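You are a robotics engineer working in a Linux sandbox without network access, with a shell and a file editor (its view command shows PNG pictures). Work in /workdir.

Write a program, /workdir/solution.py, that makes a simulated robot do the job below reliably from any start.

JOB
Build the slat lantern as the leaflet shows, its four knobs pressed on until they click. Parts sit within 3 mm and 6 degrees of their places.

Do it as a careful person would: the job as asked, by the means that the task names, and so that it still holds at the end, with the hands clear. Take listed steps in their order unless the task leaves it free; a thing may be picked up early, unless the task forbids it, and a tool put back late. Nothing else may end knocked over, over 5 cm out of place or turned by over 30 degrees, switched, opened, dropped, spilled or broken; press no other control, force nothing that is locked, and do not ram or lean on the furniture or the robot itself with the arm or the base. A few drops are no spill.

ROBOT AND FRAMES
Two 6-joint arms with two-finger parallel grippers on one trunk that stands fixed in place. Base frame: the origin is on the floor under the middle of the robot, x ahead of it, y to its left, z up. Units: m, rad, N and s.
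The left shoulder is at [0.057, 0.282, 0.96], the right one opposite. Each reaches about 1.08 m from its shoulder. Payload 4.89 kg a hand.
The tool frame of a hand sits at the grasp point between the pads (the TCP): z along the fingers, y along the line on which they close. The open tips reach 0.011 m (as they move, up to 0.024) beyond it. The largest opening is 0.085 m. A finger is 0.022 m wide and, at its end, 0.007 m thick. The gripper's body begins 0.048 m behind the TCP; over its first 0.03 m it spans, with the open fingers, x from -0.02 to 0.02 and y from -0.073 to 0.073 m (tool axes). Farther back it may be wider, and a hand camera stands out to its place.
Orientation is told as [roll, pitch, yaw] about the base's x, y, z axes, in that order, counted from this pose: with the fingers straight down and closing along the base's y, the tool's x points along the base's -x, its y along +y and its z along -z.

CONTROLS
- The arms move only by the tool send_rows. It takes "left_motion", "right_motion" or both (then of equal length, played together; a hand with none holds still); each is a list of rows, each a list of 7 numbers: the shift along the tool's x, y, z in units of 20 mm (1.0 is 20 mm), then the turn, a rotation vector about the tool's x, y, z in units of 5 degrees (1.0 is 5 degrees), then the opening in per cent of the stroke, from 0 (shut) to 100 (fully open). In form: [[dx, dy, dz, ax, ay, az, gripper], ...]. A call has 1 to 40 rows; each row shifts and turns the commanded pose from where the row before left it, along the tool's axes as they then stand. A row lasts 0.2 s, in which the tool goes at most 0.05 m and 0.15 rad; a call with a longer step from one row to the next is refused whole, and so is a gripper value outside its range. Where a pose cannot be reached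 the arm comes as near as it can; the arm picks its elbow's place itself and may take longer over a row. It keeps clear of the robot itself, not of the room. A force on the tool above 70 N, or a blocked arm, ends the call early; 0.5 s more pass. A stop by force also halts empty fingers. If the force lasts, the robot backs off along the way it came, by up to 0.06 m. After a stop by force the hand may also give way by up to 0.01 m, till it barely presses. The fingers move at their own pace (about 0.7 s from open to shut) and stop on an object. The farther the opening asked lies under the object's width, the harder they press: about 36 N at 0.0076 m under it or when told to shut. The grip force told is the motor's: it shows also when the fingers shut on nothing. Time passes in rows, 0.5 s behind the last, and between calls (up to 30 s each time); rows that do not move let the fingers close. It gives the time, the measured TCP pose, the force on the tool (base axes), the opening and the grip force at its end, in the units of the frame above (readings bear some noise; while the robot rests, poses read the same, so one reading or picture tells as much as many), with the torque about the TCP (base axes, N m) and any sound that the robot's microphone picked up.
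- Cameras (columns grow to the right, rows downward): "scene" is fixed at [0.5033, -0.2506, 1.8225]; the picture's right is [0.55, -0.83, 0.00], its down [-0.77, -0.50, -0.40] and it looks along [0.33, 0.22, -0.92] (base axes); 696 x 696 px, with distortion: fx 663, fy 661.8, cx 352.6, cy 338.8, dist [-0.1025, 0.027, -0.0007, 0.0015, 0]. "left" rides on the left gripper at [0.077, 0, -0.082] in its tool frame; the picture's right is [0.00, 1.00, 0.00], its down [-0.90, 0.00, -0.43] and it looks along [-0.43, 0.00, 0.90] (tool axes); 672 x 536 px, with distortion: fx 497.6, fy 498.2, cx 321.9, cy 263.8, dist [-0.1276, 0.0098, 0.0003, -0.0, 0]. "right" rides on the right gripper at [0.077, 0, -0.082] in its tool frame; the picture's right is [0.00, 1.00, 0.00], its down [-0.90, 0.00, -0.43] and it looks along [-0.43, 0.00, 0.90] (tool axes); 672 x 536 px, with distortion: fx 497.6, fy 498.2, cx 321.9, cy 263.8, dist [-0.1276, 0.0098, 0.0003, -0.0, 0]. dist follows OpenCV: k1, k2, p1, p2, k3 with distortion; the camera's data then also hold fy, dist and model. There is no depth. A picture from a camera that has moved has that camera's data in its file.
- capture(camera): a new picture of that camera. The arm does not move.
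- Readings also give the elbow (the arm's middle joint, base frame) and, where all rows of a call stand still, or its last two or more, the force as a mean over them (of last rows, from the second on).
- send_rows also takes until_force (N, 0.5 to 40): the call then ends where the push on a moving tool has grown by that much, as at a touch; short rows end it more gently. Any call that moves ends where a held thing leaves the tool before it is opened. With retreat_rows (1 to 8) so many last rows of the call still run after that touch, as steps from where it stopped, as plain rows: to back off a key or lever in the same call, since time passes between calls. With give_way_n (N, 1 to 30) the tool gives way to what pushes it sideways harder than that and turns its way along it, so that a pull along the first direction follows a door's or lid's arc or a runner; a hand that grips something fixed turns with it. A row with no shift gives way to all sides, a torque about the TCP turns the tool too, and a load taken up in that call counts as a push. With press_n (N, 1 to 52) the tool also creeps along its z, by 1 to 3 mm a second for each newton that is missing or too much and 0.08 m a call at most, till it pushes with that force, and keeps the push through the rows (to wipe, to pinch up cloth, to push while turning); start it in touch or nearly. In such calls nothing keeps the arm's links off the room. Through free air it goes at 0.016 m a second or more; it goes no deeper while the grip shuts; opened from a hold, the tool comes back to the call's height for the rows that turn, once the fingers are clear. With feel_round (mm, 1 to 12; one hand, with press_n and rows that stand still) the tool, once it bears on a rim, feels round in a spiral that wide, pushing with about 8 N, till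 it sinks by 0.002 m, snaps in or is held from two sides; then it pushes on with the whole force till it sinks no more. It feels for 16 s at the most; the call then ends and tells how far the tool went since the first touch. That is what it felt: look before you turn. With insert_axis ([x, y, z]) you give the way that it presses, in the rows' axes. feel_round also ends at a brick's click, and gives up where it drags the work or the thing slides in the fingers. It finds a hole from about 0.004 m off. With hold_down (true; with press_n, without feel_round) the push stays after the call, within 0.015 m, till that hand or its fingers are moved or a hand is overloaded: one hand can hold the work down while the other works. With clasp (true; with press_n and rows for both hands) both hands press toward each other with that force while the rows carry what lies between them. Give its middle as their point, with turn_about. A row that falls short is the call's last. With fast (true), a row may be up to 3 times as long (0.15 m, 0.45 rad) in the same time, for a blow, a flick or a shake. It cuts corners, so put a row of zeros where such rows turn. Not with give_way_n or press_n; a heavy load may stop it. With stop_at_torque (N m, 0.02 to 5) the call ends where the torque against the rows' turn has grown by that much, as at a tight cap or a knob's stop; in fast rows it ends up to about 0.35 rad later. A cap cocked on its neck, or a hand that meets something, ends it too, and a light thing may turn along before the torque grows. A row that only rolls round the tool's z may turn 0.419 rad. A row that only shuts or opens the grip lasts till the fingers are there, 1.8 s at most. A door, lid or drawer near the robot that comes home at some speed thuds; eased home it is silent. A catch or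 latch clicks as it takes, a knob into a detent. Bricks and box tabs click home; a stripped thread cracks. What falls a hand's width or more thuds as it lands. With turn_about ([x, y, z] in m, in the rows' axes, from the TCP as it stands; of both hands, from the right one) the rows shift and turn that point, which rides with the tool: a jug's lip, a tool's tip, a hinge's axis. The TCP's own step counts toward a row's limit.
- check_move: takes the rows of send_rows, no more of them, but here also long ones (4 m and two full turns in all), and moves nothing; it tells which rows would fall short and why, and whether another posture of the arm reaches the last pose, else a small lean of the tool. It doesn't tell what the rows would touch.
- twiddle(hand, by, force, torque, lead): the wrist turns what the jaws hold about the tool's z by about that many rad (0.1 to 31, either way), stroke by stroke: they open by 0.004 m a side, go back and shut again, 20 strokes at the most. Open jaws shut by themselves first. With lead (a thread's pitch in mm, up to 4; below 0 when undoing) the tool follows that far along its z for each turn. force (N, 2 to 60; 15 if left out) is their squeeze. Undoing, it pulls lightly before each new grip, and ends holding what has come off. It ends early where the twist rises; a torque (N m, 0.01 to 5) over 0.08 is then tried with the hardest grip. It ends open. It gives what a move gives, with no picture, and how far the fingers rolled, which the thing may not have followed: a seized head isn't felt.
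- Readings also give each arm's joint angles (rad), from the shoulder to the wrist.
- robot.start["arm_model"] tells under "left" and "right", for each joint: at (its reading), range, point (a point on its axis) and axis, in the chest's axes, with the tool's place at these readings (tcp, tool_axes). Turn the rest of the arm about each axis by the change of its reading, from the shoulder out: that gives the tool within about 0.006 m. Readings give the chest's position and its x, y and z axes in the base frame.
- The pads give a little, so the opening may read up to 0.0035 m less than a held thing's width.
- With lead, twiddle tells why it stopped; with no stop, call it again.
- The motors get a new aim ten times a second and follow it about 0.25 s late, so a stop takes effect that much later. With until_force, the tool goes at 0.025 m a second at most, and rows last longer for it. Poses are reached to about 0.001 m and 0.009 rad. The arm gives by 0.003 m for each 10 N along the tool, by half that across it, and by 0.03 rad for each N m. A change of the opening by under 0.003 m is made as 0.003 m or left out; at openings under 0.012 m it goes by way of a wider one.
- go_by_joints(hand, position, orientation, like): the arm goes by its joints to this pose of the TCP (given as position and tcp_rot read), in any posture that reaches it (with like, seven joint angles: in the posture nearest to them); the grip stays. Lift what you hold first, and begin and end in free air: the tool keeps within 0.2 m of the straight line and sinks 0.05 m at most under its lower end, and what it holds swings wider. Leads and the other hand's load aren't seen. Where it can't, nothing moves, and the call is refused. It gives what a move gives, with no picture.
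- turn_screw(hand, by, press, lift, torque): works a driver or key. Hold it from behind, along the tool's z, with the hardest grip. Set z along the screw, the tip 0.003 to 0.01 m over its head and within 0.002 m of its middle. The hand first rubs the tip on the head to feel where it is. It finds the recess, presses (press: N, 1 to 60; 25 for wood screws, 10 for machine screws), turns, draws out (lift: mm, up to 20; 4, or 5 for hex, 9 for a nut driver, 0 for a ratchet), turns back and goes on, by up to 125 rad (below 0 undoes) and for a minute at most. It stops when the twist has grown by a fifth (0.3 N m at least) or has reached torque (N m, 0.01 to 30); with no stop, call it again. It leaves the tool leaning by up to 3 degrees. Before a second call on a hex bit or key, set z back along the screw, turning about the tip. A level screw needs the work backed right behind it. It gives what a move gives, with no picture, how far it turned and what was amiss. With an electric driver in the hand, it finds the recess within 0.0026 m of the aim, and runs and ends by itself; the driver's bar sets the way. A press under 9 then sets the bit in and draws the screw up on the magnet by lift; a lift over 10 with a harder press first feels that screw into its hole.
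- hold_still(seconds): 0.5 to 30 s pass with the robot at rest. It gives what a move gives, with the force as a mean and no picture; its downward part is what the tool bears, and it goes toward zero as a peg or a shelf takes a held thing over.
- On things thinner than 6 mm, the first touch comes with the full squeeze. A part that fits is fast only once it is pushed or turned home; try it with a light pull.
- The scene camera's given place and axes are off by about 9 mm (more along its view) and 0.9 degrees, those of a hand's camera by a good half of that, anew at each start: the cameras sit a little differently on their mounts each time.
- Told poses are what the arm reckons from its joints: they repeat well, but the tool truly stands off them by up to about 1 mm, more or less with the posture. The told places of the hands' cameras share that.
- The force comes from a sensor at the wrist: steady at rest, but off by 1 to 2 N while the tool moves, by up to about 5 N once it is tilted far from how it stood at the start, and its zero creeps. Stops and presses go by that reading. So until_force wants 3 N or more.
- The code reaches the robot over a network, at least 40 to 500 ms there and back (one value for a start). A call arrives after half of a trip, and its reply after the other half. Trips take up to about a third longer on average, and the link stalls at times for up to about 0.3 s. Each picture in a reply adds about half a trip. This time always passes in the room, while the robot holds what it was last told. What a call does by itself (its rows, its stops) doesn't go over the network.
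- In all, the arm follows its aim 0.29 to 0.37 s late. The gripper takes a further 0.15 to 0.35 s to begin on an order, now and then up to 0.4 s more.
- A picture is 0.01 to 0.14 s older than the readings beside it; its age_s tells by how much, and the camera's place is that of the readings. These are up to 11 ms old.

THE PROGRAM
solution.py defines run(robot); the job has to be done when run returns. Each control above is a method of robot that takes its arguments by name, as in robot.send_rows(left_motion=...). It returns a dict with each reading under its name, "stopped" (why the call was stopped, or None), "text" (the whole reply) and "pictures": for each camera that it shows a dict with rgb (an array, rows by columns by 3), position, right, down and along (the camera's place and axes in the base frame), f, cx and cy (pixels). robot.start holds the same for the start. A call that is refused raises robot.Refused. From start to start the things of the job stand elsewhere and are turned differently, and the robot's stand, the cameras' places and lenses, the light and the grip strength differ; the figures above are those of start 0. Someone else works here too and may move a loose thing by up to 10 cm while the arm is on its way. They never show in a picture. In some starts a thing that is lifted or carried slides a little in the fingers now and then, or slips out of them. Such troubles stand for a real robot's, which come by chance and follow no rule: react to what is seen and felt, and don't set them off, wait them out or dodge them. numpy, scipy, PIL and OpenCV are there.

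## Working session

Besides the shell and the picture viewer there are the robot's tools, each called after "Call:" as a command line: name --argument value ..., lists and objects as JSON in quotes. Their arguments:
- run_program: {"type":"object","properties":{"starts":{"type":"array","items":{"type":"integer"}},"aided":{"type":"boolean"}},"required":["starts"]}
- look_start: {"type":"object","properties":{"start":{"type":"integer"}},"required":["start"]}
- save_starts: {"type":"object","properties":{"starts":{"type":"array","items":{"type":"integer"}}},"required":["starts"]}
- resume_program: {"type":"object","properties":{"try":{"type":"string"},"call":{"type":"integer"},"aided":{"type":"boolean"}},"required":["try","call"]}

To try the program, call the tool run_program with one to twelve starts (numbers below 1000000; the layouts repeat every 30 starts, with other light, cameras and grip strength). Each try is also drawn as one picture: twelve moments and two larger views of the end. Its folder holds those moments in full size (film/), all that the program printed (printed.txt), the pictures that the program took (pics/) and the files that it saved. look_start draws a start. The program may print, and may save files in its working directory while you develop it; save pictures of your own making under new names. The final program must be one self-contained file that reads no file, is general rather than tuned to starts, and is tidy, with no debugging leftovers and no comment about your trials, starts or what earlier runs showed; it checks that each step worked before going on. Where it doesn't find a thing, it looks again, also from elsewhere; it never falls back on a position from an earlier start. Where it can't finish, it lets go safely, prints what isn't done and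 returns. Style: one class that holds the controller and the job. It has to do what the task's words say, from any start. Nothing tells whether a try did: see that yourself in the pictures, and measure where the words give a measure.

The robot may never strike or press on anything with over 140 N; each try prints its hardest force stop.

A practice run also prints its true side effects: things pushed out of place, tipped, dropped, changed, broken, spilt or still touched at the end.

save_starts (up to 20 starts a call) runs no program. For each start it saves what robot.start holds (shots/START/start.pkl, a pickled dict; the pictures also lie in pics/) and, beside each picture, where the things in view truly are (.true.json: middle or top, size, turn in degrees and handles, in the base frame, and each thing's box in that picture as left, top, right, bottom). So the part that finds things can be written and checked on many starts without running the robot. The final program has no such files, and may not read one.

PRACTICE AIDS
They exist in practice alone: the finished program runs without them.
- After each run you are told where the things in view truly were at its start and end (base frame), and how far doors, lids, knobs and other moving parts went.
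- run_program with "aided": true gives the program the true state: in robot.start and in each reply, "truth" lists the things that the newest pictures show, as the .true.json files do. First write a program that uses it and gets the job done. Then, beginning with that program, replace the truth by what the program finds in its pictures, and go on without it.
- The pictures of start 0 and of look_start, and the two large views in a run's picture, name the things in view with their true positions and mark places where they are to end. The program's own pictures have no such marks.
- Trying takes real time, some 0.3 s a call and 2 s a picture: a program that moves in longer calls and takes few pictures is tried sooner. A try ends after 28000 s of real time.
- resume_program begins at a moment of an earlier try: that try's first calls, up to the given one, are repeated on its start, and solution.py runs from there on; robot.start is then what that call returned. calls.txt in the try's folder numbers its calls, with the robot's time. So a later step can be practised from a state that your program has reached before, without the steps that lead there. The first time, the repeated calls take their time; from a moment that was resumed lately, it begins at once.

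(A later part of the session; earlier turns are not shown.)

```bash
cd /workdir/dev; cat p5_arm.py; cat p2_parts.py
```

```text
# ---------------------------------------------------------------- reach, clearance and routes

STROKE = 0.085
UPPER_ARM, FOREARM = 0.425, 0.392
WRIST_OFFSET, WRIST_LINK, WRIST_TO_TCP = 0.134, 0.1, 0.242
STRETCH = 0.8           # the most that a plan may ask between the shoulder and the forearm's end
ROLL_LIMIT = 2.8        # of the last joint
TILT_LIMIT = 63 * DEG   # of the tool, from straight down
ROOMY = 30 * MM         # more clearance than this is of no use
DOWN = np.diag([-1.0, 1, -1, 1])


def pointing(yaw, tilt):
    """A tool that points down, leaning by tilt toward the heading yaw; its camera is on the rear side."""
    return turn(Z, yaw) @ turn(Y, -tilt) @ DOWN


def posture(arm, tools):
    """How an arm stands at each of these tool poses."""
    along = tools[:, :3, 2]
    wrist = tools[:, :3, 3] - WRIST_TO_TCP * along - arm.shoulder
    pan = np.arctan2(wrist[:, 1], wrist[:, 0]) + arm.side * np.arcsin(np.minimum(WRIST_OFFSET / norm(wrist[:, :2]), 1))
    out = np.c_[np.cos(pan), np.sin(pan), 0 * pan]
    back = unit(np.cross(np.cross(Z, out), along))
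    bend = wrist + WRIST_LINK * back
    end = out * (bend * out).sum(1, keepdims=True) + bend * Z
    stretch = norm(end)
    pitch = np.arcsin(end[:, 2] / stretch) + np.arccos(np.clip((UPPER_ARM ** 2 + stretch ** 2 - FOREARM ** 2) / (2 * UPPER_ARM * stretch), -1, 1))
    elbow = UPPER_ARM * (out * np.cos(pitch)[:, None] + Z * np.sin(pitch)[:, None])
    links = [(elbow + share * (end - elbow), 0.05) for share in np.arange(0, 0.9, 0.125)]
    links += [(end, 0.06), ((end + bend) / 2, 0.05), (bend, 0.06), ((bend + wrist) / 2, 0.05), (wrist, 0.06)]
    links += [(wrist + length * along, 0.044) for length in (0.05, 0.085, 0.12)]
    return Record(out=out, back=back, stretch=stretch,
                  roll=np.arctan2((np.cross(back, tools[:, :3, 0]) * along).sum(1), (back * tools[:, :3, 0]).sum(1)),
                  centres=np.stack([centre for centre, _ in links], 1) + arm.shoulder, radii=np.array([r for _, r in links]))


def within_reach(arm, tools, limit=STRETCH):
    """These poses, each drawn toward the shoulder as far as its reach demands."""
    tools = np.array(tools)
    for _ in range(4):
        state = posture(arm, tools)
        tools[:, :3, 3] -= np.maximum(state.stretch - limit, 0)[:, None] * state.out
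    return tools


def hand_balls(arm, width, load=None, grip=None):
    """Balls that fill a hand, its camera and what it holds, in the tool frame."""
    balls = [gripper_shape(round(width, 3)).balls, carried_balls(CAMERA_MOUNT, CAMERA), carried_balls(arm.mount.pose, CAMERA)]
    return np.vstack(balls + ([carried_balls(inv(grip), load.shape)] if load else []))


def gap(solids, centres, radii):
    """The least distance between balls and solids, up to ROOMY."""
    if not len(solids.half):
        return ROOMY
    lo, hi = (centres - radii[:, None]).min(0), (centres + radii[:, None]).max(0)
    size = (np.abs(solids.pose[:, :3, :3]) @ solids.half[:, :, None])[:, :, 0] + ROOMY
    near = ((solids.pose[:, :3, 3] + size > lo) & (solids.pose[:, :3, 3] - size < hi)).all(1)
    nearby = Record(pose=solids.pose[near], half=solids.half[near], round=solids.round[near])
    return (distances(nearby, centres) - radii).min(initial=ROOMY)


def clearance(arm, tools, balls, solids):
    """For each tool pose, the gap between the arm with its hand and the solids."""
    tools = np.array(tools)
    state = posture(arm, tools)
    links = (distances(solids, state.centres.reshape(-1, 3)).reshape(-1, *state.centres.shape[:2]) - state.radii).min((0, 2), initial=ROOMY)
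    return np.minimum(links, [gap(solids, centres, balls[:, 3]) for centres in apply(tools, balls[:, :3])])


def between(start, goal, share):
    return start @ screw(share * twist_of(inv(start) @ goal))


def sweep(arm, start, goal):
    """Poses along the line between two, turning the way that the last joint allows."""
    rolls = posture(arm, np.array([start, goal])).roll
    count = 2 + int(max(norm(spot(goal) - spot(start)) / 0.012, max(np.ptp(rolls), angle_between(start, goal)) / 0.08))
    tools = np.linspace(start, goal, count)
    along = tools[:, :3, 2] = unit(tools[:, :3, 2])
    back, roll = posture(arm, tools).back, np.linspace(*rolls, count)[:, None]
    tools[:, :3, 0] = back * np.cos(roll) + np.cross(along, back) * np.sin(roll)
    tools[:, :3, 1] = np.cross(along, tools[:, :3, 0])
    return tools


def paced(tools, gaps):
    """One pose for each row along a leg of a route: slow at its ends and where it is tight."""
    lengths = norm(np.diff(tools[:, :3, 3], axis=0))
    angles = np.array([angle_between(a, b) for a, b in zip(tools, tools[1:])])
    swept = lengths + 0.12 * angles
    to_end = np.minimum(swept.cumsum(), swept[::-1].cumsum()[::-1])
    step = np.minimum(0.01 + 1.5 * np.maximum(np.minimum(gaps[1:], gaps[:-1]), 0), 0.006 + 0.7 * to_end)
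    times = np.r_[0, np.max([swept / step, lengths / 0.045, angles / 0.135], 0).cumsum()]
    places = np.interp(np.linspace(0, times[-1], int(np.ceil(times[-1])) + 1)[1:], times, np.arange(len(tools)))
    return [between(tools[int(p)], tools[min(int(p) + 1, len(tools) - 1)], p % 1) for p in places]


def route(arm, start, goal, balls, solids):
    """Row poses of a short, roomy way from start to goal, or None."""
    limit = max(STRETCH, *posture(arm, np.array([start, goal])).stretch)
    least = min(6 * MM, clearance(arm, [start, goal], balls, solids).min() - MM)
    best, lowest = None, np.inf
    for height in (None, *(max(start[2, 3], goal[2, 3]) + np.array([0, 0.025, 0.05, 0.08, 0.12, 0.17, 0.23]))):
        tops = [] if height is None else within_reach(arm, [raised(end, height - end[2, 3]) for end in (start, goal)], limit)
        corners = [start, *tops, goal]
        legs = [within_reach(arm, sweep(arm, a, b), limit) for a, b in zip(corners, corners[1:]) if not np.allclose(a, b)]
        cost = 0.012 * sum(len(leg) for leg in legs)
        if cost >= lowest:
            break
        gaps = [clearance(arm, leg, balls, solids) for leg in legs]
        cost += sum((0.4 * (1 - g / ROOMY) ** 3).sum() for g in gaps)
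        if cost < lowest and all(g.min() > least for g in gaps):
            best, lowest = [pose for leg, g in zip(legs, gaps) for pose in paced(leg, g)], cost
    return best


# ---------------------------------------------------------------- grips

HOVER = 12 * MM         # of a carried part over the mouth of its seat
BACK_OFF = 70 * MM      # of an empty hand from its grip


def pinch(width, opening, height, tilt, yaw=0, along=0, depth=8, rest=UPRIGHT, snug=False):
    """A grip whose fingertips end at this height over the part's origin (mm and degrees), for a part that rests so.

    A snug grip is a last resort, in which the fingers may graze a neighbour.
    """
    pads = shift(along * MM, 0, (height + depth * (np.cos(tilt * DEG) + np.sin(abs(tilt) * DEG))) * MM)
    pose = inv(rest) @ turn(Z, yaw * DEG) @ pads @ pointing(0, tilt * DEG) @ shift(z=depth * MM - tip_reach(width * MM))
    return Record(pose=pose, width=width * MM, opening=opening * MM, cost=abs(tilt) / 40 + 2 * snug, room=(-1 if snug else 2.5) * MM)


TILTS = 0, 10, 20, 30, 40
GRIPS = {
    "fingertips": [pinch(0, 0, 0, tilt) for tilt in TILTS[:3]],
    "base": [pinch(0, 0, 25, tilt, depth=5) for tilt in TILTS],
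    "rack": [pinch(56, 74, 10, tilt, along=along) for tilt in TILTS for along in (-62, 0)],
    "dish": [pinch(52, 70, 7, tilt) for tilt in TILTS],
    "candle": [pinch(38, 58, 42, tilt) for tilt in TILTS],
    "knob": [pinch(22, 38, 4, tilt) for tilt in TILTS],
    "frame": [pinch(16, 40, 35, tilt) for tilt in TILTS],
    "post": [pinch(24, 40, 85, tilt, yaw) for tilt in TILTS for yaw in (0, 90, 180, 270)],
    "slat": [pinch(6, 18, 22, tilt, along=-8) for tilt in TILTS[:3]],
}
SLANTS = 30, 40, 50, 60, 75, 90, -40, -50, -60, -75, -90     # grips that suit a part both lying and standing
FALLEN_GRIPS = {
    "candle": [pinch(38, 58, 34, tilt) for tilt in SLANTS],
    "knob": [*[pinch(22, 38, 6.5, tilt, depth=3) for tilt in SLANTS],
             *[pinch(23.5, 36, 4, tilt, yaw, rest=shift(-MM) @ LYING["knob"]) for tilt in (0, 15, 30) for yaw in (90, 270)]],
    "post": [pinch(24, 40, height, tilt, yaw, depth=4) for tilt in SLANTS for height in (80, 50) for yaw in (0, 90, 180, 270)],
    "slat": [*[pinch(6, 18, 16, tilt, along=-30 * np.sign(tilt)) for tilt in (0, 30, 40, 50, -40, -50, -60)],
             pinch(6, 18, 24, 0, along=-34), *[pinch(39, 50, 1.6, 0, along=along, rest=LYING["slat"]) for along in (-34, 34)],
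             *[pinch(39, 54, 1.6 - abs(tilt) / 50, tilt, along=-20 * np.sign(tilt), rest=LYING["slat"]) for tilt in (0, 15, -15, 30, 40, -40, -50, -60)]],
}
SNUG_GRIPS = {
    "slat": [pinch(6, 12.5, height, tilt, along=-8, snug=True) for tilt in TILTS[:3] for height in (28, 32)],
    "post": [pinch(24, 31, height, 90, yaw, depth=4, snug=True) for height in (20, 60, 100) for yaw in (0, 90, 180, 270)],
}


def grips_for(part):
    grips = FALLEN_GRIPS.get(family(part), []) if fallen(part) else GRIPS[family(part)]
    return grips if part.on else grips + SNUG_GRIPS.get(family(part), [])


def same_poses(part, pose):
    """The poses in which a part can be gripped just as in this one."""
    count = {"post": 1, "slat": 2, "frame": 2, "rack": 2}.get(family(part), 24)
    poses = [pose @ turn(Z, k * 2 * np.pi / count) for k in range(count)]
    return np.array(poses + [flipped(part, pose) for pose in poses if family(part) == "slat" and fallen(part)])


def strain(arm, tools):
    """How awkward each tool pose is for an arm; infinite if it is out of reach."""
    state = posture(arm, tools)
    cost = 20 * np.maximum(state.stretch - 0.76, 0) + 0.1 * np.abs(state.roll)
    within = (state.stretch <= STRETCH) & (np.abs(state.roll) <= ROLL_LIMIT) & (-tools[:, 2, 2] > np.cos(TILT_LIMIT))
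    return np.where(within, cost, np.inf)


def easiest(arm, grip, poses, lift, floor, solids, limit=np.inf):
    """Of these poses of a part, the one where an arm best takes or leaves it: (cost, index) or None.

    The open hand comes and goes along its fingers; the loaded one moves straight up or down by lift.
    """
    tools = poses @ grip.pose
    costs = np.maximum(strain(arm, tools), strain(arm, raised(tools, lift)))
    empty, shut = hand_balls(arm, grip.opening), hand_balls(arm, grip.width)
    best = None
    for index in np.argsort(costs):
        tool = tools[index]
        if costs[index] >= limit:
            break
        if min(clearance(arm, [tool], balls, floor)[0] for balls in (empty, shut)) < 1.5 * MM:
            continue
        way_in = within_reach(arm, [tool @ shift(z=-share * BACK_OFF) for share in (0, 0.25, 0.5, 1)])
        room = clearance(arm, way_in, empty, solids).min()
        if room > grip.room:
            room = min(room, *clearance(arm, [raised(tool, share * lift) for share in (0, 0.33, 0.67, 1)], shut, solids))
        cost = costs[index] + 2 * max(0, 1 - room / (14 * MM)) ** 2
        if room > grip.room and cost < limit:
            best, limit = (cost, index), cost
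    return best


def nudges(part, solids, table):
    """Free moves of a part toward more room, the best first: where the fingertips begin, and their stroke."""
    centres, radii = apply(part.pose, part.shape.balls[:, :3]), part.shape.balls[:, 3]
    middle = centres[part.shape.ball_paints == part.shape.paints[0]].mean(0)
    top = (centres[:, 2] + radii)[norm((centres - middle)[:, :2]) < radii + 6 * MM].max(initial=middle[2])
    low = (middle[2] + (centres[:, 2] - radii).min()) / 2 + 1.5 * MM
    lengthwise = np.r_[np.linalg.svd((centres - middle)[:, :2])[2][0], 0]

    def room(offset):
        return np.min([*distances(solids, centres + offset), apply(inv(table.pose), centres + offset)[:, 0]], 0) - radii

    moves = []
    for yaw, length in itertools.product(range(0, 360, 30), (15 * MM, 36 * MM)):
        way = apply(turn(Z, yaw * DEG), lengthwise)
        if min(room(share * length * way).min() for share in (0.25, 0.5, 0.75, 1)) > min(room(0).min(), 0) - 2.5 * MM:
            gain = np.minimum(room(length * way), ROOMY).mean() - np.minimum(room(0), ROOMY).mean()
            moves.append(Record(gain=0.5 * gain, drawn=True, point=np.r_[middle[:2], top], stroke=length * way))
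            if yaw % 90 == 0:
                behind = middle - (((middle - centres) @ way + radii).max() + 16 * MM) * way
                moves.append(Record(gain=gain, drawn=False, point=np.r_[behind[:2], low], stroke=(length + 7 * MM) * way))
    return sorted(moves, key=lambda move: -move.gain)


# ---------------------------------------------------------------- the parts
# Shapes are given in mm. Each has its origin in the middle of its foot, a post at its shoulder.

TABLE_TOP = 0.74
BASE_TOP = 28 * MM
RECESS_DEPTH = 4 * MM
DISH_FLOOR = 4 * MM
POST_TOP = 120 * MM
TENON = 17 * MM
PIN = 26 * MM
SLAT_HEIGHT = 39 * MM
FRAME_TOP = 12 * MM
KNOB_HEIGHT = 24 * MM
SOCKETS = rectangle(55, 55)
POST_PLACES = [shift(x * MM, 0, 26 * MM) for x in (-93, -31, 31, 93)]
SLAT_PLACES = [shift(31 * k * MM, 0, 6 * MM) @ turn(Z, 90 * DEG) for k in range(-4, 5)]
LAYERS = "red", "yellow", "teal"


def base_shape():
    return shape([box((-75, 75), (-75, 75), (0, 28), "walnut")],
                 [prism(rectangle(74.9, 74.9), (0, 28), step=6), circle(26.85, 28, weight=0.5),
                  *[loop(rectangle(6.5, 6.5, *centre), 28, step=1.5, weight=2) for centre in SOCKETS]])


def post_shape(paint, grooves):
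    """A post with a groove in its +x face and, if it has two, one in its +y face."""
    p, g, b, top = 11.85, 3.8, 5.9, 120
    corners = [(-p, -p), (p, -p), *([(p, -g), (b, -g), (b, g), (p, g)] if grooves else []), (p, p)]
    plan = [((-p, b), (-p, b)), ((b, p), (-p, -g)), ((b, p), (g, p))]
    if grooves == 2:
        corners += [(g, p), (g, b), (-g, b), (-g, p)]
        plan += [((-p, -g), (b, p)), ((g, b), (b, p))]
    else:
        plan += [((-p, b), (b, p))]
    corners = np.array(corners + [(-p, p)])
    solids = [box(x, y, (0, top), paint) for x, y in plan]
    solids += [box((-6, 6), (-6, 6), (-17, 0), "beech"), rod(3.5, (top, 146), "beech")]
    edges = [loop(corners, top, step=1.2, trim=0.6), loop(corners, 0, step=1.2, trim=0.6, weight=0.7),
             *[line((*c, 0), (*c, top), weight=1 if np.abs(c).min() == p else 0.4) for c in corners],
             prism(rectangle(6, 6), (0, -17), foot=0.1, step=2, weight=0.5), circle(3.5, top, count=16, weight=0.5)]
    return shape(solids, edges, [lathe([(3.5, top), (3.5, 142.4), (1.3, 146)], 1.3)])


def slat_shape(paint):
    l, t, h = 48.2, 2.85, 39
    edges = [line((-l, y, z), (l, y, z), 3) for y in (-t, t) for z in (0, h)]
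    edges += [line((x, -t, z), (x, t, z), 0.6) for x in (-l, l) for z in (0, h)]
    edges += [line((*c, 0), (*c, h), 2.5) for c in rectangle(l, t)]
    return shape([box((-l, l), (-t, t), (0, h), paint)], edges)


def frame_shape():
    """The top frame; its handle runs along x."""
    handle = shift(z=50 * MM) @ turn(Y, 90 * DEG)
    solids = [box(x, y, (0, 12), "walnut") for s in (-1, 1) for x, y in (((-75, 75), (40 * s, 75 * s)), ((40 * s, 75 * s), (-40, 40)))]
    solids += [rod(8, (-31.5, 31.5), "beech", handle), rod(2, (-55, 55), None, handle),
               *[rod(2, (12, 50), None, shift(x * MM)) for x in (-55, 55)]]
    edges = [prism(rectangle(74.9, 74.9), (0, 12), step=5), prism(rectangle(40, 40), (0, 12), step=5),
             *[circle(4.2, 12, *centre, count=24) for centre in SOCKETS],
             *[circle(8, z, count=16, weight=0.5, pose=handle) for z in (-31.3, 31.3)]]
    return shape(solids, edges, [lathe([(8, -31), (8, 31)], 3, handle)])


def knob_shape():
    profile = [(9, 0), (10.93, 1.9), (10.93, 15.5), (8.5, 21), (5.3, 23.2), (0.5, 24)]
    return shape([rod(9, (0, 20), "brass"), rod(10.93, (1.9, 15.5), "brass"), rod(5.3, (20, 23.3), "brass")],
                 [circle(9, 0)], [lathe(profile, 1.2)], 5 * MM)


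def dish_shape():
    return shape([rod(25.1, (0, 19.6), "brass"), rod(26, (0.9, 19.1), "brass")],
                 [circle(20.15, 19.6, weight=0.6), circle(25.55, 19.55, count=50, weight=0.3)],
                 [lathe([(25.1, 0), (26, 0.9), (26, 19.1), (25.1, 20)])])


def candle_shape():
    return shape([rod(18.8, (0, 68.5), "wax"), rod(1, (68.5, 77))], [circle(18.7, 68.5, weight=0.7), circle(18.7, 0.8, weight=0.5)],
                 [lathe([(18.8, 1), (18.8, 68)], 3)])


def post_rack_shape():
    return shape([box((-125, 125), (-28, 28), (0, 26), "beech")], [prism(rectangle(124.8, 27.9), (0, 25.8))])


def slat_rack_shape():
    return shape([box((-140, 140), (-57, 57), (0, 16), "beech")], [prism(rectangle(139.8, 56.9), (0, 15.7))], ball=12 * MM)


def leaflet_shape():
    """A board that leans back along +x from its lower edge, on a prop."""
    board = shift(z=5.5 * MM) @ turn(Y, 30 * DEG)
    corners = apply(board, np.array([(0, -210, 0), (0, 210, 0), (0, 210, 297), (0, -210, 297)]) * MM) / MM
    return shape([box((0, 4), (-210, 210), (0, 297), "paper", board), box((100, 180), (-210, 210), (0, 160))],
                 [line(a, b, 8) for a, b in zip(corners, np.roll(corners, -1, 0))], ball=0.04)


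def table_shape():
    """The table top, from the middle of its near edge, and the wall beyond its right end."""
    return shape([box((0, 700), (-698, 698), (-60, 0)), box((-900, 900), (-745, -1000), (-700, 1500))],
                 [line((0, -690, 0), (0, 690, 0), 20), *[line((10, y, 0), (500, y, 0), 8) for y in (-698, 698)]], ball=1)


def tip_reach(width):
    """How far the fingertips stand out beyond the TCP at this opening."""
    return np.sqrt((57.15 * MM) ** 2 - (width / 2 - 5.67 * MM) ** 2) - 32.66 * MM


@functools.lru_cache(256)
def gripper_shape(width):
    """The gripper in its tool frame, with the edges of the finger pads."""
    tip = tip_reach(width) / MM
    solids = [box((-19, 19), (-24, 24), (-48, -66)), box((-19, 19), (-43, 43), (-66, -97)),
              box((-54, -35), (-18, 18), (-84, -130))]
    edges = []
    for side in (-1, 1):
        face, skin, outer, spine, knuckle = side * (width / 2 / MM + np.array([0.05, 1.65, 6.65, 13, 32]))
        solids += [box((-11, 11), (face, outer), (tip - 37.7, tip - 2)), box((-8, 8), (face, outer), (tip - 6.6, tip)),
                   box((-7.5, 7.5), (outer, spine), (tip - 40, tip - 6.5)), box((-13, 13), (face + side, spine + side * 2), (tip - 39, -55)),
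                   box((-13, 13), (spine, knuckle), (tip - 42, tip - 56))]
        top, foot = np.array([knuckle - side * 5, tip - 51]), np.array([side * 62, -78])
        slant = turn(X, np.arctan2(*(top - foot) * (-1, 1)))
        solids.append(box((-14, 14), (-7, 7), (-7, norm(top - foot) + 3), pose=shift(0, *foot * MM) @ slant))
        edges += [line((11, skin, tip - 32.7), (11, skin, tip - 4.8), 1), line((11, outer, tip - 29.7), (11, outer, tip - 4.8), 1),
                  line((9.4, face, tip - 1.22), (9.4, outer, tip - 1.22), 0.5), line((-11, face, tip - 37.66), (-11, face, tip - 4.8), 1),
                  line((-6.2, face, tip), (6.2, face, tip), 1), line((-11, face, tip - 37.66), (-11, skin + side * 1.5, tip - 37.66), 0.5, trim=0.5)]
    return shape(solids, edges, ball=9 * MM)


CAMERA_MOUNT = shift(0.077, 0, -0.082) @ turn(Y, -25.5 * DEG) @ turn(Z, 90 * DEG)
CAMERA = shape([box((-13, 13), (-13, 13), (-26, 0)), box((-6, 6), (0, 50), (-27, -15))])
UPRIGHT = np.eye(4)
LYING = {"candle": shift(-34 * MM, 0, 19 * MM) @ turn(Y, 90 * DEG), "knob": shift(-11 * MM, 0, 11 * MM) @ turn(Y, 90 * DEG),
         "post": shift(-60 * MM, 0, 12 * MM) @ turn(Y, 90 * DEG), "slat": shift(0, 19.5 * MM, 2.85 * MM) @ turn(X, 90 * DEG)}
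ON_END = shift(-19.5 * MM, 0, 48.2 * MM) @ turn(Y, 90 * DEG)


def kind(form, *rests):
    """A kind of thing. Each rest is a way in which it lies on the table, with the range of headings to try (degrees)."""
    return Record(shape=form, rests=rests)


def round_kind(form, lying):
    return kind(form, (UPRIGHT, 0, 0), *[(lying, yaw, yaw) for yaw in range(0, 360, 20)])


KINDS = {
    "table": kind(table_shape()),
    "leaflet": kind(leaflet_shape(), (UPRIGHT, -28, 30)),
    "base": kind(base_shape(), (UPRIGHT, -45, 45)),
    "frame": kind(frame_shape(), (UPRIGHT, 0, 180)),
    "post rack": kind(post_rack_shape(), (UPRIGHT, -90, 90)),
    "slat rack": kind(slat_rack_shape(), (UPRIGHT, -90, 90)),
    "dish": kind(dish_shape(), (UPRIGHT, 0, 0)),
    "candle": round_kind(candle_shape(), LYING["candle"]),
    "knob": round_kind(knob_shape(), LYING["knob"]),
    "corner post": kind(post_shape("white", 2)),
    "door post": kind(post_shape("walnut", 1)),
    "any post": kind(post_shape("any post", 0)),
    "any slat": kind(slat_shape("any slat")),
    **{f"{paint} slat": kind(slat_shape(paint)) for paint in LAYERS},
}
ROUND = "dish", "candle", "knob"
STOCK = {"post rack": ("any post", POST_PLACES), "slat rack": ("any slat", SLAT_PLACES)}


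def new_thing(name, pose, on=None):
    """A thing on the table, or on another thing that it moves with."""
    return Record(name=name, shape=KINDS[name].shape, pose=pose, on=on)


def family(thing):
    return thing.name.split()[-1]


def fallen(thing):
    return lean(thing.pose) > 20 * DEG


def flipped(thing, pose):
    """The pose of a post or slat that fills the same room upside down."""
    return pose @ shift(z=POST_TOP if family(thing) == "post" else SLAT_HEIGHT) @ turn(X, np.pi)
```

```bash
cd /workdir/dev; cat hook.py; cat tr.sh; cat t26.py; cat t30.py; cat dv.py; cat mk.sh
```

```text
# ================================================================ DEV HOOK
import pickle, time, traceback, sys
class _Spy:
    def __init__(s, robot):
        s.r = robot; s.start = robot.start; s.Refused = robot.Refused; s.n = 0; s.t = 0; s.f = open("trace.txt", "w"); s.npic = 0; s.b = None; s.states = []; s.moves = []
    def note(s, *a):
        print(*a, file=s.f, flush=True)
    def __getattr__(s, name):
        fn = getattr(s.r, name)
        def call(**kw):
            s.n += 1
            stack = "/".join(f.name for f in traceback.extract_stack()[:-1] if f.name not in ("run", "work", "build", "send", "<module>", "persist", "<lambda>", "<listcomp>", "g") and "solution" in f.filename)
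            try:
                rep = fn(**kw)
            except Exception as e:
                s.note(s.n, name, stack, "EXC", repr(e)[:300]); raise
            if name == "capture":
                s.npic += 1
                b = s.b; arm = b.left if kw["camera"] == "left" else b.right if kw["camera"] == "right" else b.left
                p = rep["pictures"][kw["camera"]]
                s.states.append(dict(n=s.n, stack=stack, cam=kw["camera"], tool=arm.tool.copy(), width=arm.width, mount=arm.mount.pose.copy(),
                                     pic={k: v for k, v in p.items() if k != "rgb"}, png=cv2.imencode(".png", p["rgb"])[1].tobytes(), before=s.snap()))
                s.note(s.n, "LOOK#%d" % (len(s.states) - 1), kw["camera"], stack)
            else:
                h = "left" if "left_motion" in kw or kw.get("hand") == "left" else "right"
                rows = kw.get(h + "_motion", [])
                s.t = rep["t"]
                s.moves.append((s.n, stack, h, getattr(s.b, h).tool.copy(), kw, {k: v for k, v in rep.items() if k != "pictures"}))
                extra = {k: v for k, v in kw.items() if "motion" not in k}
                s.note(s.n, "t%.0f" % rep["t"], h[0].upper(), stack, "rows", len(rows), extra or "", "p", np.round(np.array(rep[h + "_position"]) * 1e3, 1).tolist(),
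                       "F", np.round(rep[h + "_contact_force"], 1).tolist(), "w %.1f" % (rep[h + "_grip_width"] * 1e3), ("TOUCH" if "as much as was asked" in rep["stopped"] else rep["stopped"]) if rep["stopped"] else "",
                       {k: v for k, v in rep.items() if not k.startswith(("left_", "right_", "chest")) and k not in ("t", "text", "pictures", "stopped", "truth") and "allow" not in k} or "")
                if "press_n" in kw or rep["stopped"] and "until_force" not in kw: s.note("    TEXT", repr(rep["text"][:400]), repr(rep["text"][-300:]))
            return rep
        return call
    def snap(s):
        b = s.b
        return [(t.name, t.pose.copy(), next((i for i, o in enumerate(b.things) if o is t.on), None)) for t in b.things] + ([("table", b.table.pose, None)] if b.table else [])
def run(robot):
    global fit, print
    spy = _Spy(robot)
    b = spy.b = LanternBuilder(spy)
    fit0 = fit
    import builtins
    def print(*a, **k):
        if k: return builtins.print(*a, **k)
        spy.note("PRINT", *a)
        if ": in " not in str(a[0]): builtins.print("t%.0f" % spy.t, *a)
    def wrap(name, show):
        f = getattr(b, name)
        def g(*a, **k):
            th = next((x for x in a if hasattr(x, "shape") and hasattr(x, "name")), None) or getattr(a[0], "load", None)
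            p0 = th.pose.copy(); _LAST.clear()
            try:
                return f(*a, **k)
            finally:
                d = twist_of(inv(shift(*spot(p0))) @ th.pose @ inv(p0) @ shift(*spot(p0)))
                spy.note("    ", name, th.name, "d", np.round(d[:3] * 1e3, 2).tolist(), np.round(d[3:] / DEG, 2).tolist(), "sup", " ".join(_LAST))
                if spy.states: spy.states[-1]["after"] = spy.snap()
        setattr(b, name, g)
    _LAST = []
    fa0 = find_anyhow
    def fa(part, *a):
        p = fa0(part, *a); spy.note("     FOUND", part.name, None if p is None else (np.round(spot(p) * 1e3, 1).tolist(), "z", np.round(p[:3, 2], 2).tolist(), "x", np.round(p[:3, 0], 2).tolist()), max(_LAST[-60:] or [""])); return p
    globals()["find_anyhow"] = fa
    take0 = b.take
    def take(way, part):
        t = part.pose @ way.start @ way.grip.pose; e = way.seat.pose() @ way.way @ way.grip.pose
        spy.note("     TAKE", part.name, way.arm.name, "w%.0f" % (way.grip.width * 1e3), "tilt %.0f->%.0f" % (lean(t) / DEG, lean(e) / DEG), way.seat.title, "cost %.1f" % way.cost); return take0(way, part)
    b.take = take
    def fit(*a, **k):
        out = fit0(*a, **k); _LAST.append("%.2f/%d" % (out[0].support, out[0].seen)); return out
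    wrap("refit", 1); wrap("fit_load", 1)
    if "scenario" in globals(): scenario(b, spy)
    build0 = b.build
    def build():
        try: build0()
        except Exception:
            spy.note(traceback.format_exc()[-600:]); print("CRASH", [f.name for f in traceback.extract_tb(sys.exc_info()[2])][-6:])
            for c in ("left", "right"): spy.capture(camera=c)
            raise
    b.build = build
    try:
        b.work()
    except Exception:
        try:
            for c in ("left", "right"): spy.capture(camera=c)
            robot.capture(camera="scene")
        except Exception as e: spy.note(repr(e))
        spy.note(traceback.format_exc()[-400:]); print("CRASH", [f.name for f in traceback.extract_tb(sys.exc_info()[2])][-6:], repr(sys.exc_info()[1]))
    finally:
        if spy.states: spy.states[-1]["after"] = spy.snap()
        pickle.dump(spy.states, open("states.pkl", "wb")); pickle.dump(spy.moves, open("moves.pkl", "wb"))
        builtins.print("end t%.0f calls %d pics %d cpu %.0f" % (spy.t, spy.n, spy.npic, time.process_time()))
#!/bin/bash
# tr.sh run start [from [to]]  : compact trace
f=$(printf "/workdir/runs/%03d_start%d/trace.txt" $1 $2)
awk -v a=${3:-0} -v b=${4:-99999} '{ if ($1+0>0) n=$1+0; if (n>=a && n<=b) print }' $f | sed -e 's/{"[a-z]* joints allow[^}]*}//' -e 's/stopped in row.*as much as.*/TOUCH/' -e "s/{'until_force': \([0-9.]*\)}/uf\1/" -e 's/install\/bring\/carry\///' -e 's/, /,/g' -e 's/  */ /g' -e 's/\/glide//' -e 's/\/look//' -e 's/ rows / r/' | cut -c1-${W:-170}
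from dv import *
def crop(run,st,k,name,h=130):
    v,T=state(run,st,k); 
    c=[t for t in T if t.name==name]; t=min(c,key=lambda t:(t.on is not None,norm(spot(t.pose)-spot(v.tool))))
    im=draw(v,T,2,.8); p=pixels_of(v,apply(t.pose,t.shape.balls[:,:3]).mean(0)[None])[0]
    x,y=np.clip(p,h,(672-h,536-h)).astype(int); im=im[2*(y-h):2*(y+h),2*(x-h):2*(x+h)].copy()
    cv2.putText(im,f'{st}#{k}',(5,30),0,1,(255,0,255),2); return cv2.resize(im,(380,380),interpolation=cv2.INTER_AREA)
if __name__=='__main__':
    L=[a.split(':') for a in sys.argv[2:]]
    mosaic([crop(int(sys.argv[1]),int(a[0]),int(a[1]),a[2].replace('_',' '),*map(int,a[3:])) for a in L],4,'../tmp/a.png',1)
from dv import *
for st,ks in ((12,(154,166)),(15,(233,234))):
    M=pickle.load(open('../runs/016_start%d/moves.pkl'%st,'rb'))
    S=pickle.load(open('../runs/016_start%d/states.pkl'%st,'rb'))
    arm=Record(side=-1,shoulder=np.array([.06,-.42,.96]))
    for k,stack,h,t,kw,r in M:
        if k in ks:
            T=shift(*r['right_position'])@screw(np.r_[0,0,0,Rotation.from_euler('xyz',r['right_tcp_rot']).as_rotvec()])@DOWN
            P=posture(arm,np.array([T])); print(st,k,'z',np.round(T[:3,2],2),'x',np.round(T[:3,0],2),'elbow',r['right_elbow'],np.round(P.centres[0,0],3))
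            print('   end,bend,wrist',np.round(P.centres[0,[8,10,12]],3).tolist(),'cam',np.round(spot(T@CAMERA_MOUNT),3))
            things=[new_thing(n,p) for n,p,o in S[-1]['before']]
            for t in things:
                d=distances(solids_of([t]),P.centres[0]).min(0)-P.radii
                if d.min()<.06: print('    ',t.name,np.round(d.min(),3),d.argmin())
import sys,os,glob,pickle,json,time
for f in sorted(glob.glob('/workdir/dev/p[0-9]_*.py')): exec(compile(open(f).read(),f,'exec'))
from util import mosaic,loadpic,onz
np.set_printoptions(precision=2,suppress=True,linewidth=200)
def draw(view,things,s=2,gam=1,others=None):
    im=cv2.resize((255*(view.rgb[:,:,::-1]/255.)**gam).astype(np.uint8),None,fx=s,fy=s,interpolation=cv2.INTER_CUBIC)
    for t in things:
        e=seen_edges(view,t,things if others is None else others)
        if not len(e.points): continue
        match_edges(e,1.5)
        for q,m,tr in zip(e.pixels,e.offset,e.trust):
            cv2.circle(im,tuple(int(v) for v in np.round(((q+.5)*s-.5)*8)),8,(0,255,0) if abs(m)<1 and tr>0.1 else (0,0,255),-1,cv2.LINE_AA,3)
    return im
def ps(T): return '%s yaw %.1f lean %.1f'%(np.round(spot(T)*1e3,1),heading(T)/DEG,lean(T)/DEG)
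def toolpose(r,h):
    T=shift(*r[h+'_position']); T[:3,:3]=Rotation.from_euler('xyz',r[h+'_tcp_rot']).as_matrix()@np.diag([-1.,1,-1]); return T
def truth(st):
    out={}
    for f in glob.glob(f'/workdir/shots/{st%30}/pics/*.true.json'):
        for t in json.load(open(f))['things']:
            n={'lantern base':'base','candle dish':'dish','pillar candle':'candle'}.get(t['name'],t['name'])
            z=.766 if 'post' in n else .746 if 'slat' in n else .74
            out[n,tuple(t['centre'])]=new_thing(n,shift(*t['centre'][:2],z)@turn(Z,t['yaw']*DEG))
    return list(out.values())
def survey(path):
    log=pickle.load(open(path,'rb')); V=[]
    for h in('left','right'):
        m=Record(); vs=[make_view(p,toolpose(r,h),r[h+'_grip_width'],m) for hh,tag,r,p in log if hh==h and tag=='survey']
        m.support=calibrate(vs); V+=vs
    return V
COL={'walnut':(40,60,110),'beech':(120,180,220),'white':(255,255,255),'brass':(0,170,220),'wax':(200,240,250),'red':(40,40,220),'yellow':(0,220,240),'teal':(170,150,0),'paper':(230,230,230),None:(90,90,90)}
def topmap(things,title='',S=330):
    im=np.full((int(.68*S),int(1.3*S),3),150,np.uint8)
    px=lambda p:np.c_[(0.65-p[:,1])*S,(1.24-p[:,0])*S].round().astype(np.int32)
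    for t in things:
        if t.name=='table': cv2.polylines(im,[px(apply(t.pose,np.array([[0,-.7,0],[0,.7,0]])))],0,(0,0,0)); continue
        for P,h,r,c in zip(t.shape.solids.pose,t.shape.solids.half,t.shape.solids.round,t.shape.paints):
            C=np.array(list(itertools.product((-1,1),repeat=3)))*h if not r else np.array([(np.cos(a),np.sin(a),z) for a in np.arange(12)*np.pi/6 for z in(-1,1)])*h
            cv2.fillConvexPoly(im,cv2.convexHull(px(apply(t.pose@P,C))),COL[c])
    for s in(1,-1):
        for r,c in((.88,(255,0,0)),(.915,(0,130,0))): cv2.circle(im,tuple(px(np.array([[.06,.42*s,0]]))[0].tolist()),int(r*S),c,1)
    cv2.putText(im,title,(4,16),0,.55,(0,0,0),2); cv2.rectangle(im,(0,0),im.shape[1::-1],(0,0,0))
    return im
import re
def rundir(run,st): return glob.glob(f'/workdir/runs/{run:03d}_start{st}')[0]
@functools.lru_cache(2)
def states(run,st): return pickle.load(open(rundir(run,st)+'/states.pkl','rb'))
def state(run,st,k,when='after'):
    s=states(run,st)[k]; p=dict(s['pic']); p['rgb']=cv2.imdecode(np.frombuffer(s['png'],np.uint8),1)
    v=make_view(p,s['tool'],s['width'],Record(pose=s['mount']))
    snap=s.get(when,s['before']); T=[new_thing(n,P) for n,P,_ in snap]
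    for t,(n,P,i) in zip(T,snap): t.on=T[i] if i is not None else None
    return v,[t for t in T if t.name!='table']
def show(items,n=2,s=1,box=None,out='../tmp/a.png',gam=.8):
    ims=[]
    for run,st,k in items:
        v,T=state(run,st,k); im=draw(v,T,2,gam)
        if box: im=im[box[1]*2:box[3]*2,box[0]*2:box[2]*2].copy()
        cv2.putText(im,f'{st}#{k}',(5,30),0,1,(255,0,255),2); ims.append(im)
    mosaic(ims,n,out,s/2)
def held_of(v,T): return min([t for t in T if t.on is None and family(t) in GRIPS and t.name!='base'],key=lambda t:norm(apply(t.pose,t.shape.balls[:,:3])-spot(v.tool)).min())
#!/bin/bash
cd /workdir/dev
if [ "$1" = final ]; then cat p[1-9]_*.py > ../solution.py; else cat p[1-9]_*.py hook.py > ../solution.py; fi
python -m py_compile ../solution.py && wc -l ../solution.py
```

```bash
cd /workdir/runs; for s in 86 84 79; do echo == $s; ls 018_start$s; tail -25 018_start$s/printed.txt | cut -c1-200; done
```

```text
== 86
calls.txt
film
film.png
moves.pkl
pics
printed.txt
solution.py
states.pkl
trace.txt
t818 CRASH ['bring', 'persist', '<lambda>', 'carry', 'put', 'check_load']
t818 Stopped: the frame can't be made out in the fingers
t836 Not done: frame, knob, knob's click, knob, knob's click, knob, knob's click, knob, knob's click
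end t836 calls 550 pics 143 cpu 61
== 84
calls.txt
film
film.png
moves.pkl
pics
printed.txt
solution.py
states.pkl
trace.txt
t989 the knob has slipped out of the fingers
t989 looking for the knob
t998 the right arm stopped in row 15 (right hand): the arm was blocked (forearm on something outside); the commanded pose is now the measured one
t1004 looking for the knob
t1014 the right arm stopped in row 15 (right hand): the arm was blocked (forearm on something outside); the commanded pose is now the measured one
t1033 looking for the knob
t1045 the right arm stopped in row 15 (right hand): the arm was blocked (forearm on something outside); the commanded pose is now the measured one
t1064 looking for the knob
t1079 CRASH ['seek', 'locate', 'glances', 'peer', 'travel', 'send']
t1079 Stopped: the right arm stopped in row 15 (right hand): the arm was blocked (forearm on something outside); the commanded pose is now the measured one
t1085 Not done: knob, knob's click
end t1085 calls 678 pics 177 cpu 69
== 79
calls.txt
film
film.png
moves.pkl
pics
printed.txt
solution.py
states.pkl
trace.txt
t512 the yellow slat has slipped out of the fingers
t512 looking for the yellow slat
t551 looking for the yellow slat
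t591 the yellow slat has slipped out of the fingers
t591 looking for the yellow slat
t631 looking for the yellow slat
t694 looking for the yellow slat
t722 looking for the yellow slat
t750 looking for the yellow slat
t780 looking for the yellow slat
t809 looking for the yellow slat
t839 looking for the yellow slat
t868 looking for the yellow slat
t902 the fingers missed the yellow slat
t905 looking for the yellow slat
t918 CRASH ['build', 'build', 'install', 'bring', 'persist']
t918 Stopped: the yellow slat could not be placed
t925 Not done: yellow slat, teal slat, yellow slat, teal slat, yellow slat, teal slat, frame, knob, knob's click, knob, knob's click, knob, knob's click, knob, knob's click
end t925 calls 531 pics 168 cpu 93
```

```bash
cd /workdir/dev; W=190 ./tr.sh 18 86 515 560
```

```text
515 t768 L put/steer r2 p [659.4,19.1,938.8] F [-0.1,-0.4,0.2] w 6.1 
516 t769 L put/steer r2 p [659.9,17.7,938.5] F [-0.3,-0.1,-0.2] w 6.1 
517 t770 L put/steer r2 p [659.3,18.0,937.4] F [0.1,-0.1,-0.2] w 6.1 
518 t772 L put/lower/meets r5 uf4.0 p [659.7,18.0,930.6] F [-0.4,0.4,-0.3] w 6.1 
519 t774 L put/lower/meets r8 uf4.0 p [659.5,17.9,897.5] F [0.0,-0.3,0.0] w 6.1 
520 t776 L put/lower/meets r5 uf4.0 p [659.6,18.0,892.4] F [-0.6,0.2,1.5] w 6.1 TOUCH {'TOUCH
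521 t778 L put/let_go/set_opening r1 p [659.6,18.0,892.4] F [-0.5,0.4,0.4] w 18.0 
522 t780 L put/let_go/back_off r7 p [659.5,18.2,962.0] F [0.0,0.1,-1.0] w 18.0 
523 t782 L sits/peer/travel r11 p [710.9,1.1,991.9] F [-0.4,0.3,-0.4] w 18.0 
524 LOOK#132 left sits/peer
 refit base d [-0.32,-0.1,-0.04] [0.06,0.07,-0.16] sup 0.79/1651
 refit teal slat d [-0.2,-0.05,-1.37] [0.16,-0.05,0.2] sup 1.00/81
 refit teal slat d [-0.33,-0.24,-0.02] [0.02,-0.01,0.24] sup 0.90/110
 refit corner post d [0.77,-0.5,0.04] [-0.23,0.43,0.3] sup 0.97/179
 refit door post d [0.28,0.04,-0.04] [-0.06,-0.05,-0.79] sup 0.85/135
 refit corner post d [0.06,-0.11,-0.01] [-0.0,0.0,0.17] sup 0.92/251
 refit door post d [0.11,0.01,0.01] [0.01,-0.05,-0.05] sup 0.91/221
PRINT teal slat: in the right grooves
 TAKE frame left w16 tilt 0->0 its place over the pins cost 0.1
525 t787 L take/take/reach_for/travel r16 p [889.0,459.5,871.2] F [0.0,0.0,0.0] w 40.1 
526 LOOK#133 left take/take/reach_for
 refit frame d [1.13,0.78,-0.27] [0.04,0.04,-0.01] sup 0.97/320
527 t788 L take/take/reach_for r4 p [890.4,460.2,845.1] F [-0.2,0.3,-0.3] w 40.1 
528 t790 L take/take/reach_for r5 uf6.0 p [890.4,460.2,824.8] F [-0.1,-0.3,0.3] w 40.1 
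529 LOOK#134 left take/take/reach_for
 refit frame d [0.3,-0.16,-0.12] [0.01,0.02,-0.02] sup 0.96/270
530 t792 L take/take/reach_for r6 uf6.0 p [890.6,460.1,799.6] F [0.3,-0.1,-0.1] w 40.1 
531 LOOK#135 left take/take/reach_for
 refit frame d [0.02,-0.21,-0.19] [-0.04,-0.04,-0.06] sup 0.93/255
532 t793 L take/take/reach_for r2 p [890.5,460.1,799.8] F [-0.1,0.3,-0.1] w 40.1 
533 t795 L take/take/shut_on/set_opening r1 p [890.4,460.1,799.7] F [0.0,-0.1,-0.3] w 15.6 
534 t796 L take/take r4 p [891.3,459.7,812.1] F [0.1,-0.2,-2.4] w 15.6 
535 LOOK#136 left take/take
 fit_load frame d [-0.07,-0.08,0.01] [-0.04,-0.05,0.08] sup 0.85/110
536 t802 L put/travel r24 p [713.4,10.1,986.7] F [-0.2,-0.1,-1.5] w 15.6 
537 LOOK#137 left put
 fit_load frame d [-0.0,-0.0,-0.0] [0.0,0.0,0.0] sup 0.36/110 0.43/110
538 t804 L put/check_load r6 p [713.1,10.0,1036.1] F [-0.3,0.0,-2.4] w 15.6 
539 LOOK#138 left put/check_load
 fit_load frame d [-0.0,0.0,-0.0] [0.0,0.0,0.0] sup 0.35/221 0.45/221 0.34/242 0.34/280 0.37/267 0.33/244 0.32/247 0.30/271 0.27/282 0.42/192 0.37/196 0.29/256 0.31/236 0.16/274 0.12/307 0.2
540 t816 L put/travel r22 p [889.0,460.4,813.3] F [0.0,-0.5,-1.5] w 15.6 
541 LOOK#139 left put
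 fit_load frame d [0.0,0.0,0.0] [0.0,0.0,0.0] sup 0.42/110 0.44/97
542 t818 L put/check_load r6 p [888.7,459.9,863.5] F [-0.2,0.2,-2.3] w 15.6 
543 LOOK#140 left put/check_load
 fit_load frame d [-0.0,0.0,0.0] [0.0,0.0,0.0] sup 0.38/221 0.33/223 0.34/245 0.29/280 0.31/287 0.30/218 0.24/253 0.24/281 0.22/314 0.31/196 0.32/191 0.26/235 0.26/258 0.07/292 0.07/297 0.06
ambda>
 self.persist(lambda: self.put_right(part) if fallen(part) else self.carry(part,seats()),f"the {part.name} could not be placed")
 ~~~~~~~~~~^^^^^^^^^^^^^^^
 File "solution.py",line 1681,in carry
 self.put(back)
 ~~~~~~~~^^^^^^
 File "solution.py",line 1632,in put
 self.check_load(arm,view)
 ~~~~~~~~~~~~~~~^^^^^^^^^^^
 File "solution.py",line 1396,in check_load
 raise RuntimeError(f"the {arm.load.name} can't be made out in the fingers")
RuntimeError: the frame can't be made out in the fingers

PRINT CRASH ['bring','persist','<lambda>','carry','put','check_load']
544 LOOK#141 left 
545 LOOK#142 right 
PRINT Stopped: the frame can't be made out in the fingers
546 t827 L clear r26 uf4.0 p [888.2,460.2,806.2] F [-0.3,0.7,-2.5] w 15.6 TOUCH {'TOUCH
547 t829 L clear/let_go/set_opening r1 p [888.4,460.3,807.2] F [0.0,0.2,-0.8] w 40.5 
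548 t831 L clear/let_go/back_off r7 p [888.8,460.1,877.6] F [-0.5,-0.2,-1.2] w 40.5 
549 t834 L clear/travel r14 p [538.2,361.1,1118.1] F [-0.1,0.5,-0.6] w 40.5 
550 t836 R clear/travel r3 p [540.0,-360.0,1119.4] F [-0.4,-0.1,0.7] w 40.1 
PRINT Not done: frame,knob,knob's click,knob,knob's click,knob,knob's click,knob,knob's click
```

```bash
cd /workdir/dev; W=170 ./tr.sh 18 84 635 660
```

```text
635 LOOK#159 right locate/glances/peer
636 t998 R locate/glances/peer/travel r22 p [911.7,-561.5,983.9] F [-0.7,1.1,-1.6] w 85.1 stopped in row 15 (right hand): the arm was blocked (forearm on something outsid
 TEXT 't: 998.3\nleft_position: [0.5384,0.3584,1.1211]\nleft_tcp_rot: [0.0,0.002,0.005]\nleft_contact_force: [-1.2,-0.1,-1.7]\nleft_wrist_torque: [0.01,-0.18,0.01]\nleft_
PRINT the right arm stopped in row 15 (right hand): the arm was blocked (forearm on something outside); the commanded pose is now the measured one
 TAKE knob right w22 tilt 20->20 its place on a pin cost 1.4
637 t1003 R take/take/reach_for/travel r17 p [979.0,-444.7,832.7] F [-1.0,1.0,-0.2] w 37.4 {'the right forearm leant on something,up to 17 N': '','hardest press of base,t
638 LOOK#160 right take/take/reach_for
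 refit knob d [-0.0,0.0,0.0] [0.0,0.0,0.0] sup 0.10/72 0.29/72
639 t1004 R take/take/reach_for r2 p [978.9,-444.8,832.8] F [-0.9,1.0,-0.3] w 37.4 {'hardest press of base,trunk or arm so far': '70 N','stops so far': 1}
PRINT looking for the knob
640 t1007 R take/take/reach_for/seek/locate/glances/peer/travel r10 p [969.6,-361.7,938.2] F [-1.0,1.6,0.2] w 85.1 {'hardest press of base,trunk or arm so far': '70 N','s
641 LOOK#161 right take/take/reach_for/seek/locate/glances/peer
642 t1010 R take/take/reach_for/seek/locate/glances/peer/travel r12 p [948.0,-448.7,951.4] F [-0.7,1.2,-1.0] w 85.1 {'hardest press of base,trunk or arm so far': '70 N','
643 LOOK#162 right take/take/reach_for/seek/locate/glances/peer
644 t1014 R take/take/reach_for/seek/locate/glances/peer/travel r22 p [910.0,-561.7,982.9] F [-0.7,0.5,-1.1] w 85.1 stopped in row 15 (right hand): the arm was blocked (f
 TEXT 't: 1013.8\nleft_position: [0.5384,0.3583,1.1211]\nleft_tcp_rot: [0.0,0.003,0.005]\nleft_contact_force: [-1.4,0.6,-1.3]\nleft_wrist_torque: [-0.09,-0.21,0.0]\nleft_
PRINT the right arm stopped in row 15 (right hand): the arm was blocked (forearm on something outside); the commanded pose is now the measured one
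645 t1019 R install/bring/review/overview/travel/travel r21 p [541.1,-361.8,1119.9] F [-0.6,1.1,0.8] w 85.1 {'the right forearm leant on something,up to 14 N': '','hardes
646 t1021 L install/bring/review/overview/travel r8 p [660.4,450.4,1149.7] F [-1.2,-0.8,-1.4] w 84.7 {'hardest press of base,trunk or arm so far': '70 N','stops so far': 
647 LOOK#163 left install/bring/review/overview
648 t1024 L install/bring/review/overview/travel r11 p [659.8,149.8,1150.3] F [-1.3,0.3,-1.4] w 84.7 {'hardest press of base,trunk or arm so far': '70 N','stops so far': 
649 LOOK#164 left install/bring/review/overview
650 t1027 L install/bring/review/overview/travel/travel r10 p [538.7,359.7,1120.1] F [-1.0,-0.1,-1.2] w 84.7 {'hardest press of base,trunk or arm so far': '70 N','stops s
651 t1030 R install/bring/review/overview/travel r11 p [659.2,-120.7,1151.2] F [-0.9,0.9,0.2] w 85.1 {'hardest press of base,trunk or arm so far': '70 N','stops so far': 
652 LOOK#165 right install/bring/review/overview
653 t1033 R install/bring/review/overview/travel r10 p [660.6,-380.0,1149.8] F [-1.1,1.3,0.8] w 85.1 {'hardest press of base,trunk or arm so far': '70 N','stops so far': 
654 LOOK#166 right install/bring/review/overview
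 refit slat rack d [-0.82,-0.4,-0.18] [0.01,-0.01,0.11] sup 0.87/265
 refit base d [-0.9,-0.77,0.63] [-0.13,-0.01,0.0] sup 0.76/2274
 refit post rack d [0.73,-0.22,0.31] [-0.02,-0.02,0.09] sup 0.92/359
 refit knob d [-0.0,0.0,0.0] [0.0,0.0,0.0] sup 0.24/72 0.42/72
PRINT looking for the knob
655 t1038 R install/bring/review/seek/locate/glances/peer/travel r14 p [970.1,-362.1,938.2] F [-0.8,1.2,0.1] w 85.1 {'hardest press of base,trunk or arm so far': '70 N','
656 LOOK#167 right install/bring/review/seek/locate/glances/peer
657 t1041 R install/bring/review/seek/locate/glances/peer/travel r12 p [947.6,-449.9,952.3] F [-0.8,1.1,-1.0] w 85.1 {'hardest press of base,trunk or arm so far': '70 N',
658 LOOK#168 right install/bring/review/seek/locate/glances/peer
659 t1045 R install/bring/review/seek/locate/glances/peer/travel r22 p [911.1,-561.8,984.2] F [-0.9,0.9,-1.1] w 85.1 stopped in row 15 (right hand): the arm was blocked (
 TEXT 't: 1044.7\nleft_position: [0.5392,0.3595,1.1199]\nleft_tcp_rot: [0.003,-0.002,0.005]\nleft_contact_force: [-0.6,0.3,-1.5]\nleft_wrist_torque: [-0.06,-0.07,-0.01]\n
PRINT the right arm stopped in row 15 (right hand): the arm was blocked (forearm on something outside); the commanded pose is now the measured one
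660 t1050 R install/bring/review/overview/travel/travel r21 p [539.3,-361.7,1119.5] F [-1.0,0.9,0.5] w 85.1 {'the right forearm leant on something,up to 17 N': '','hardes
```

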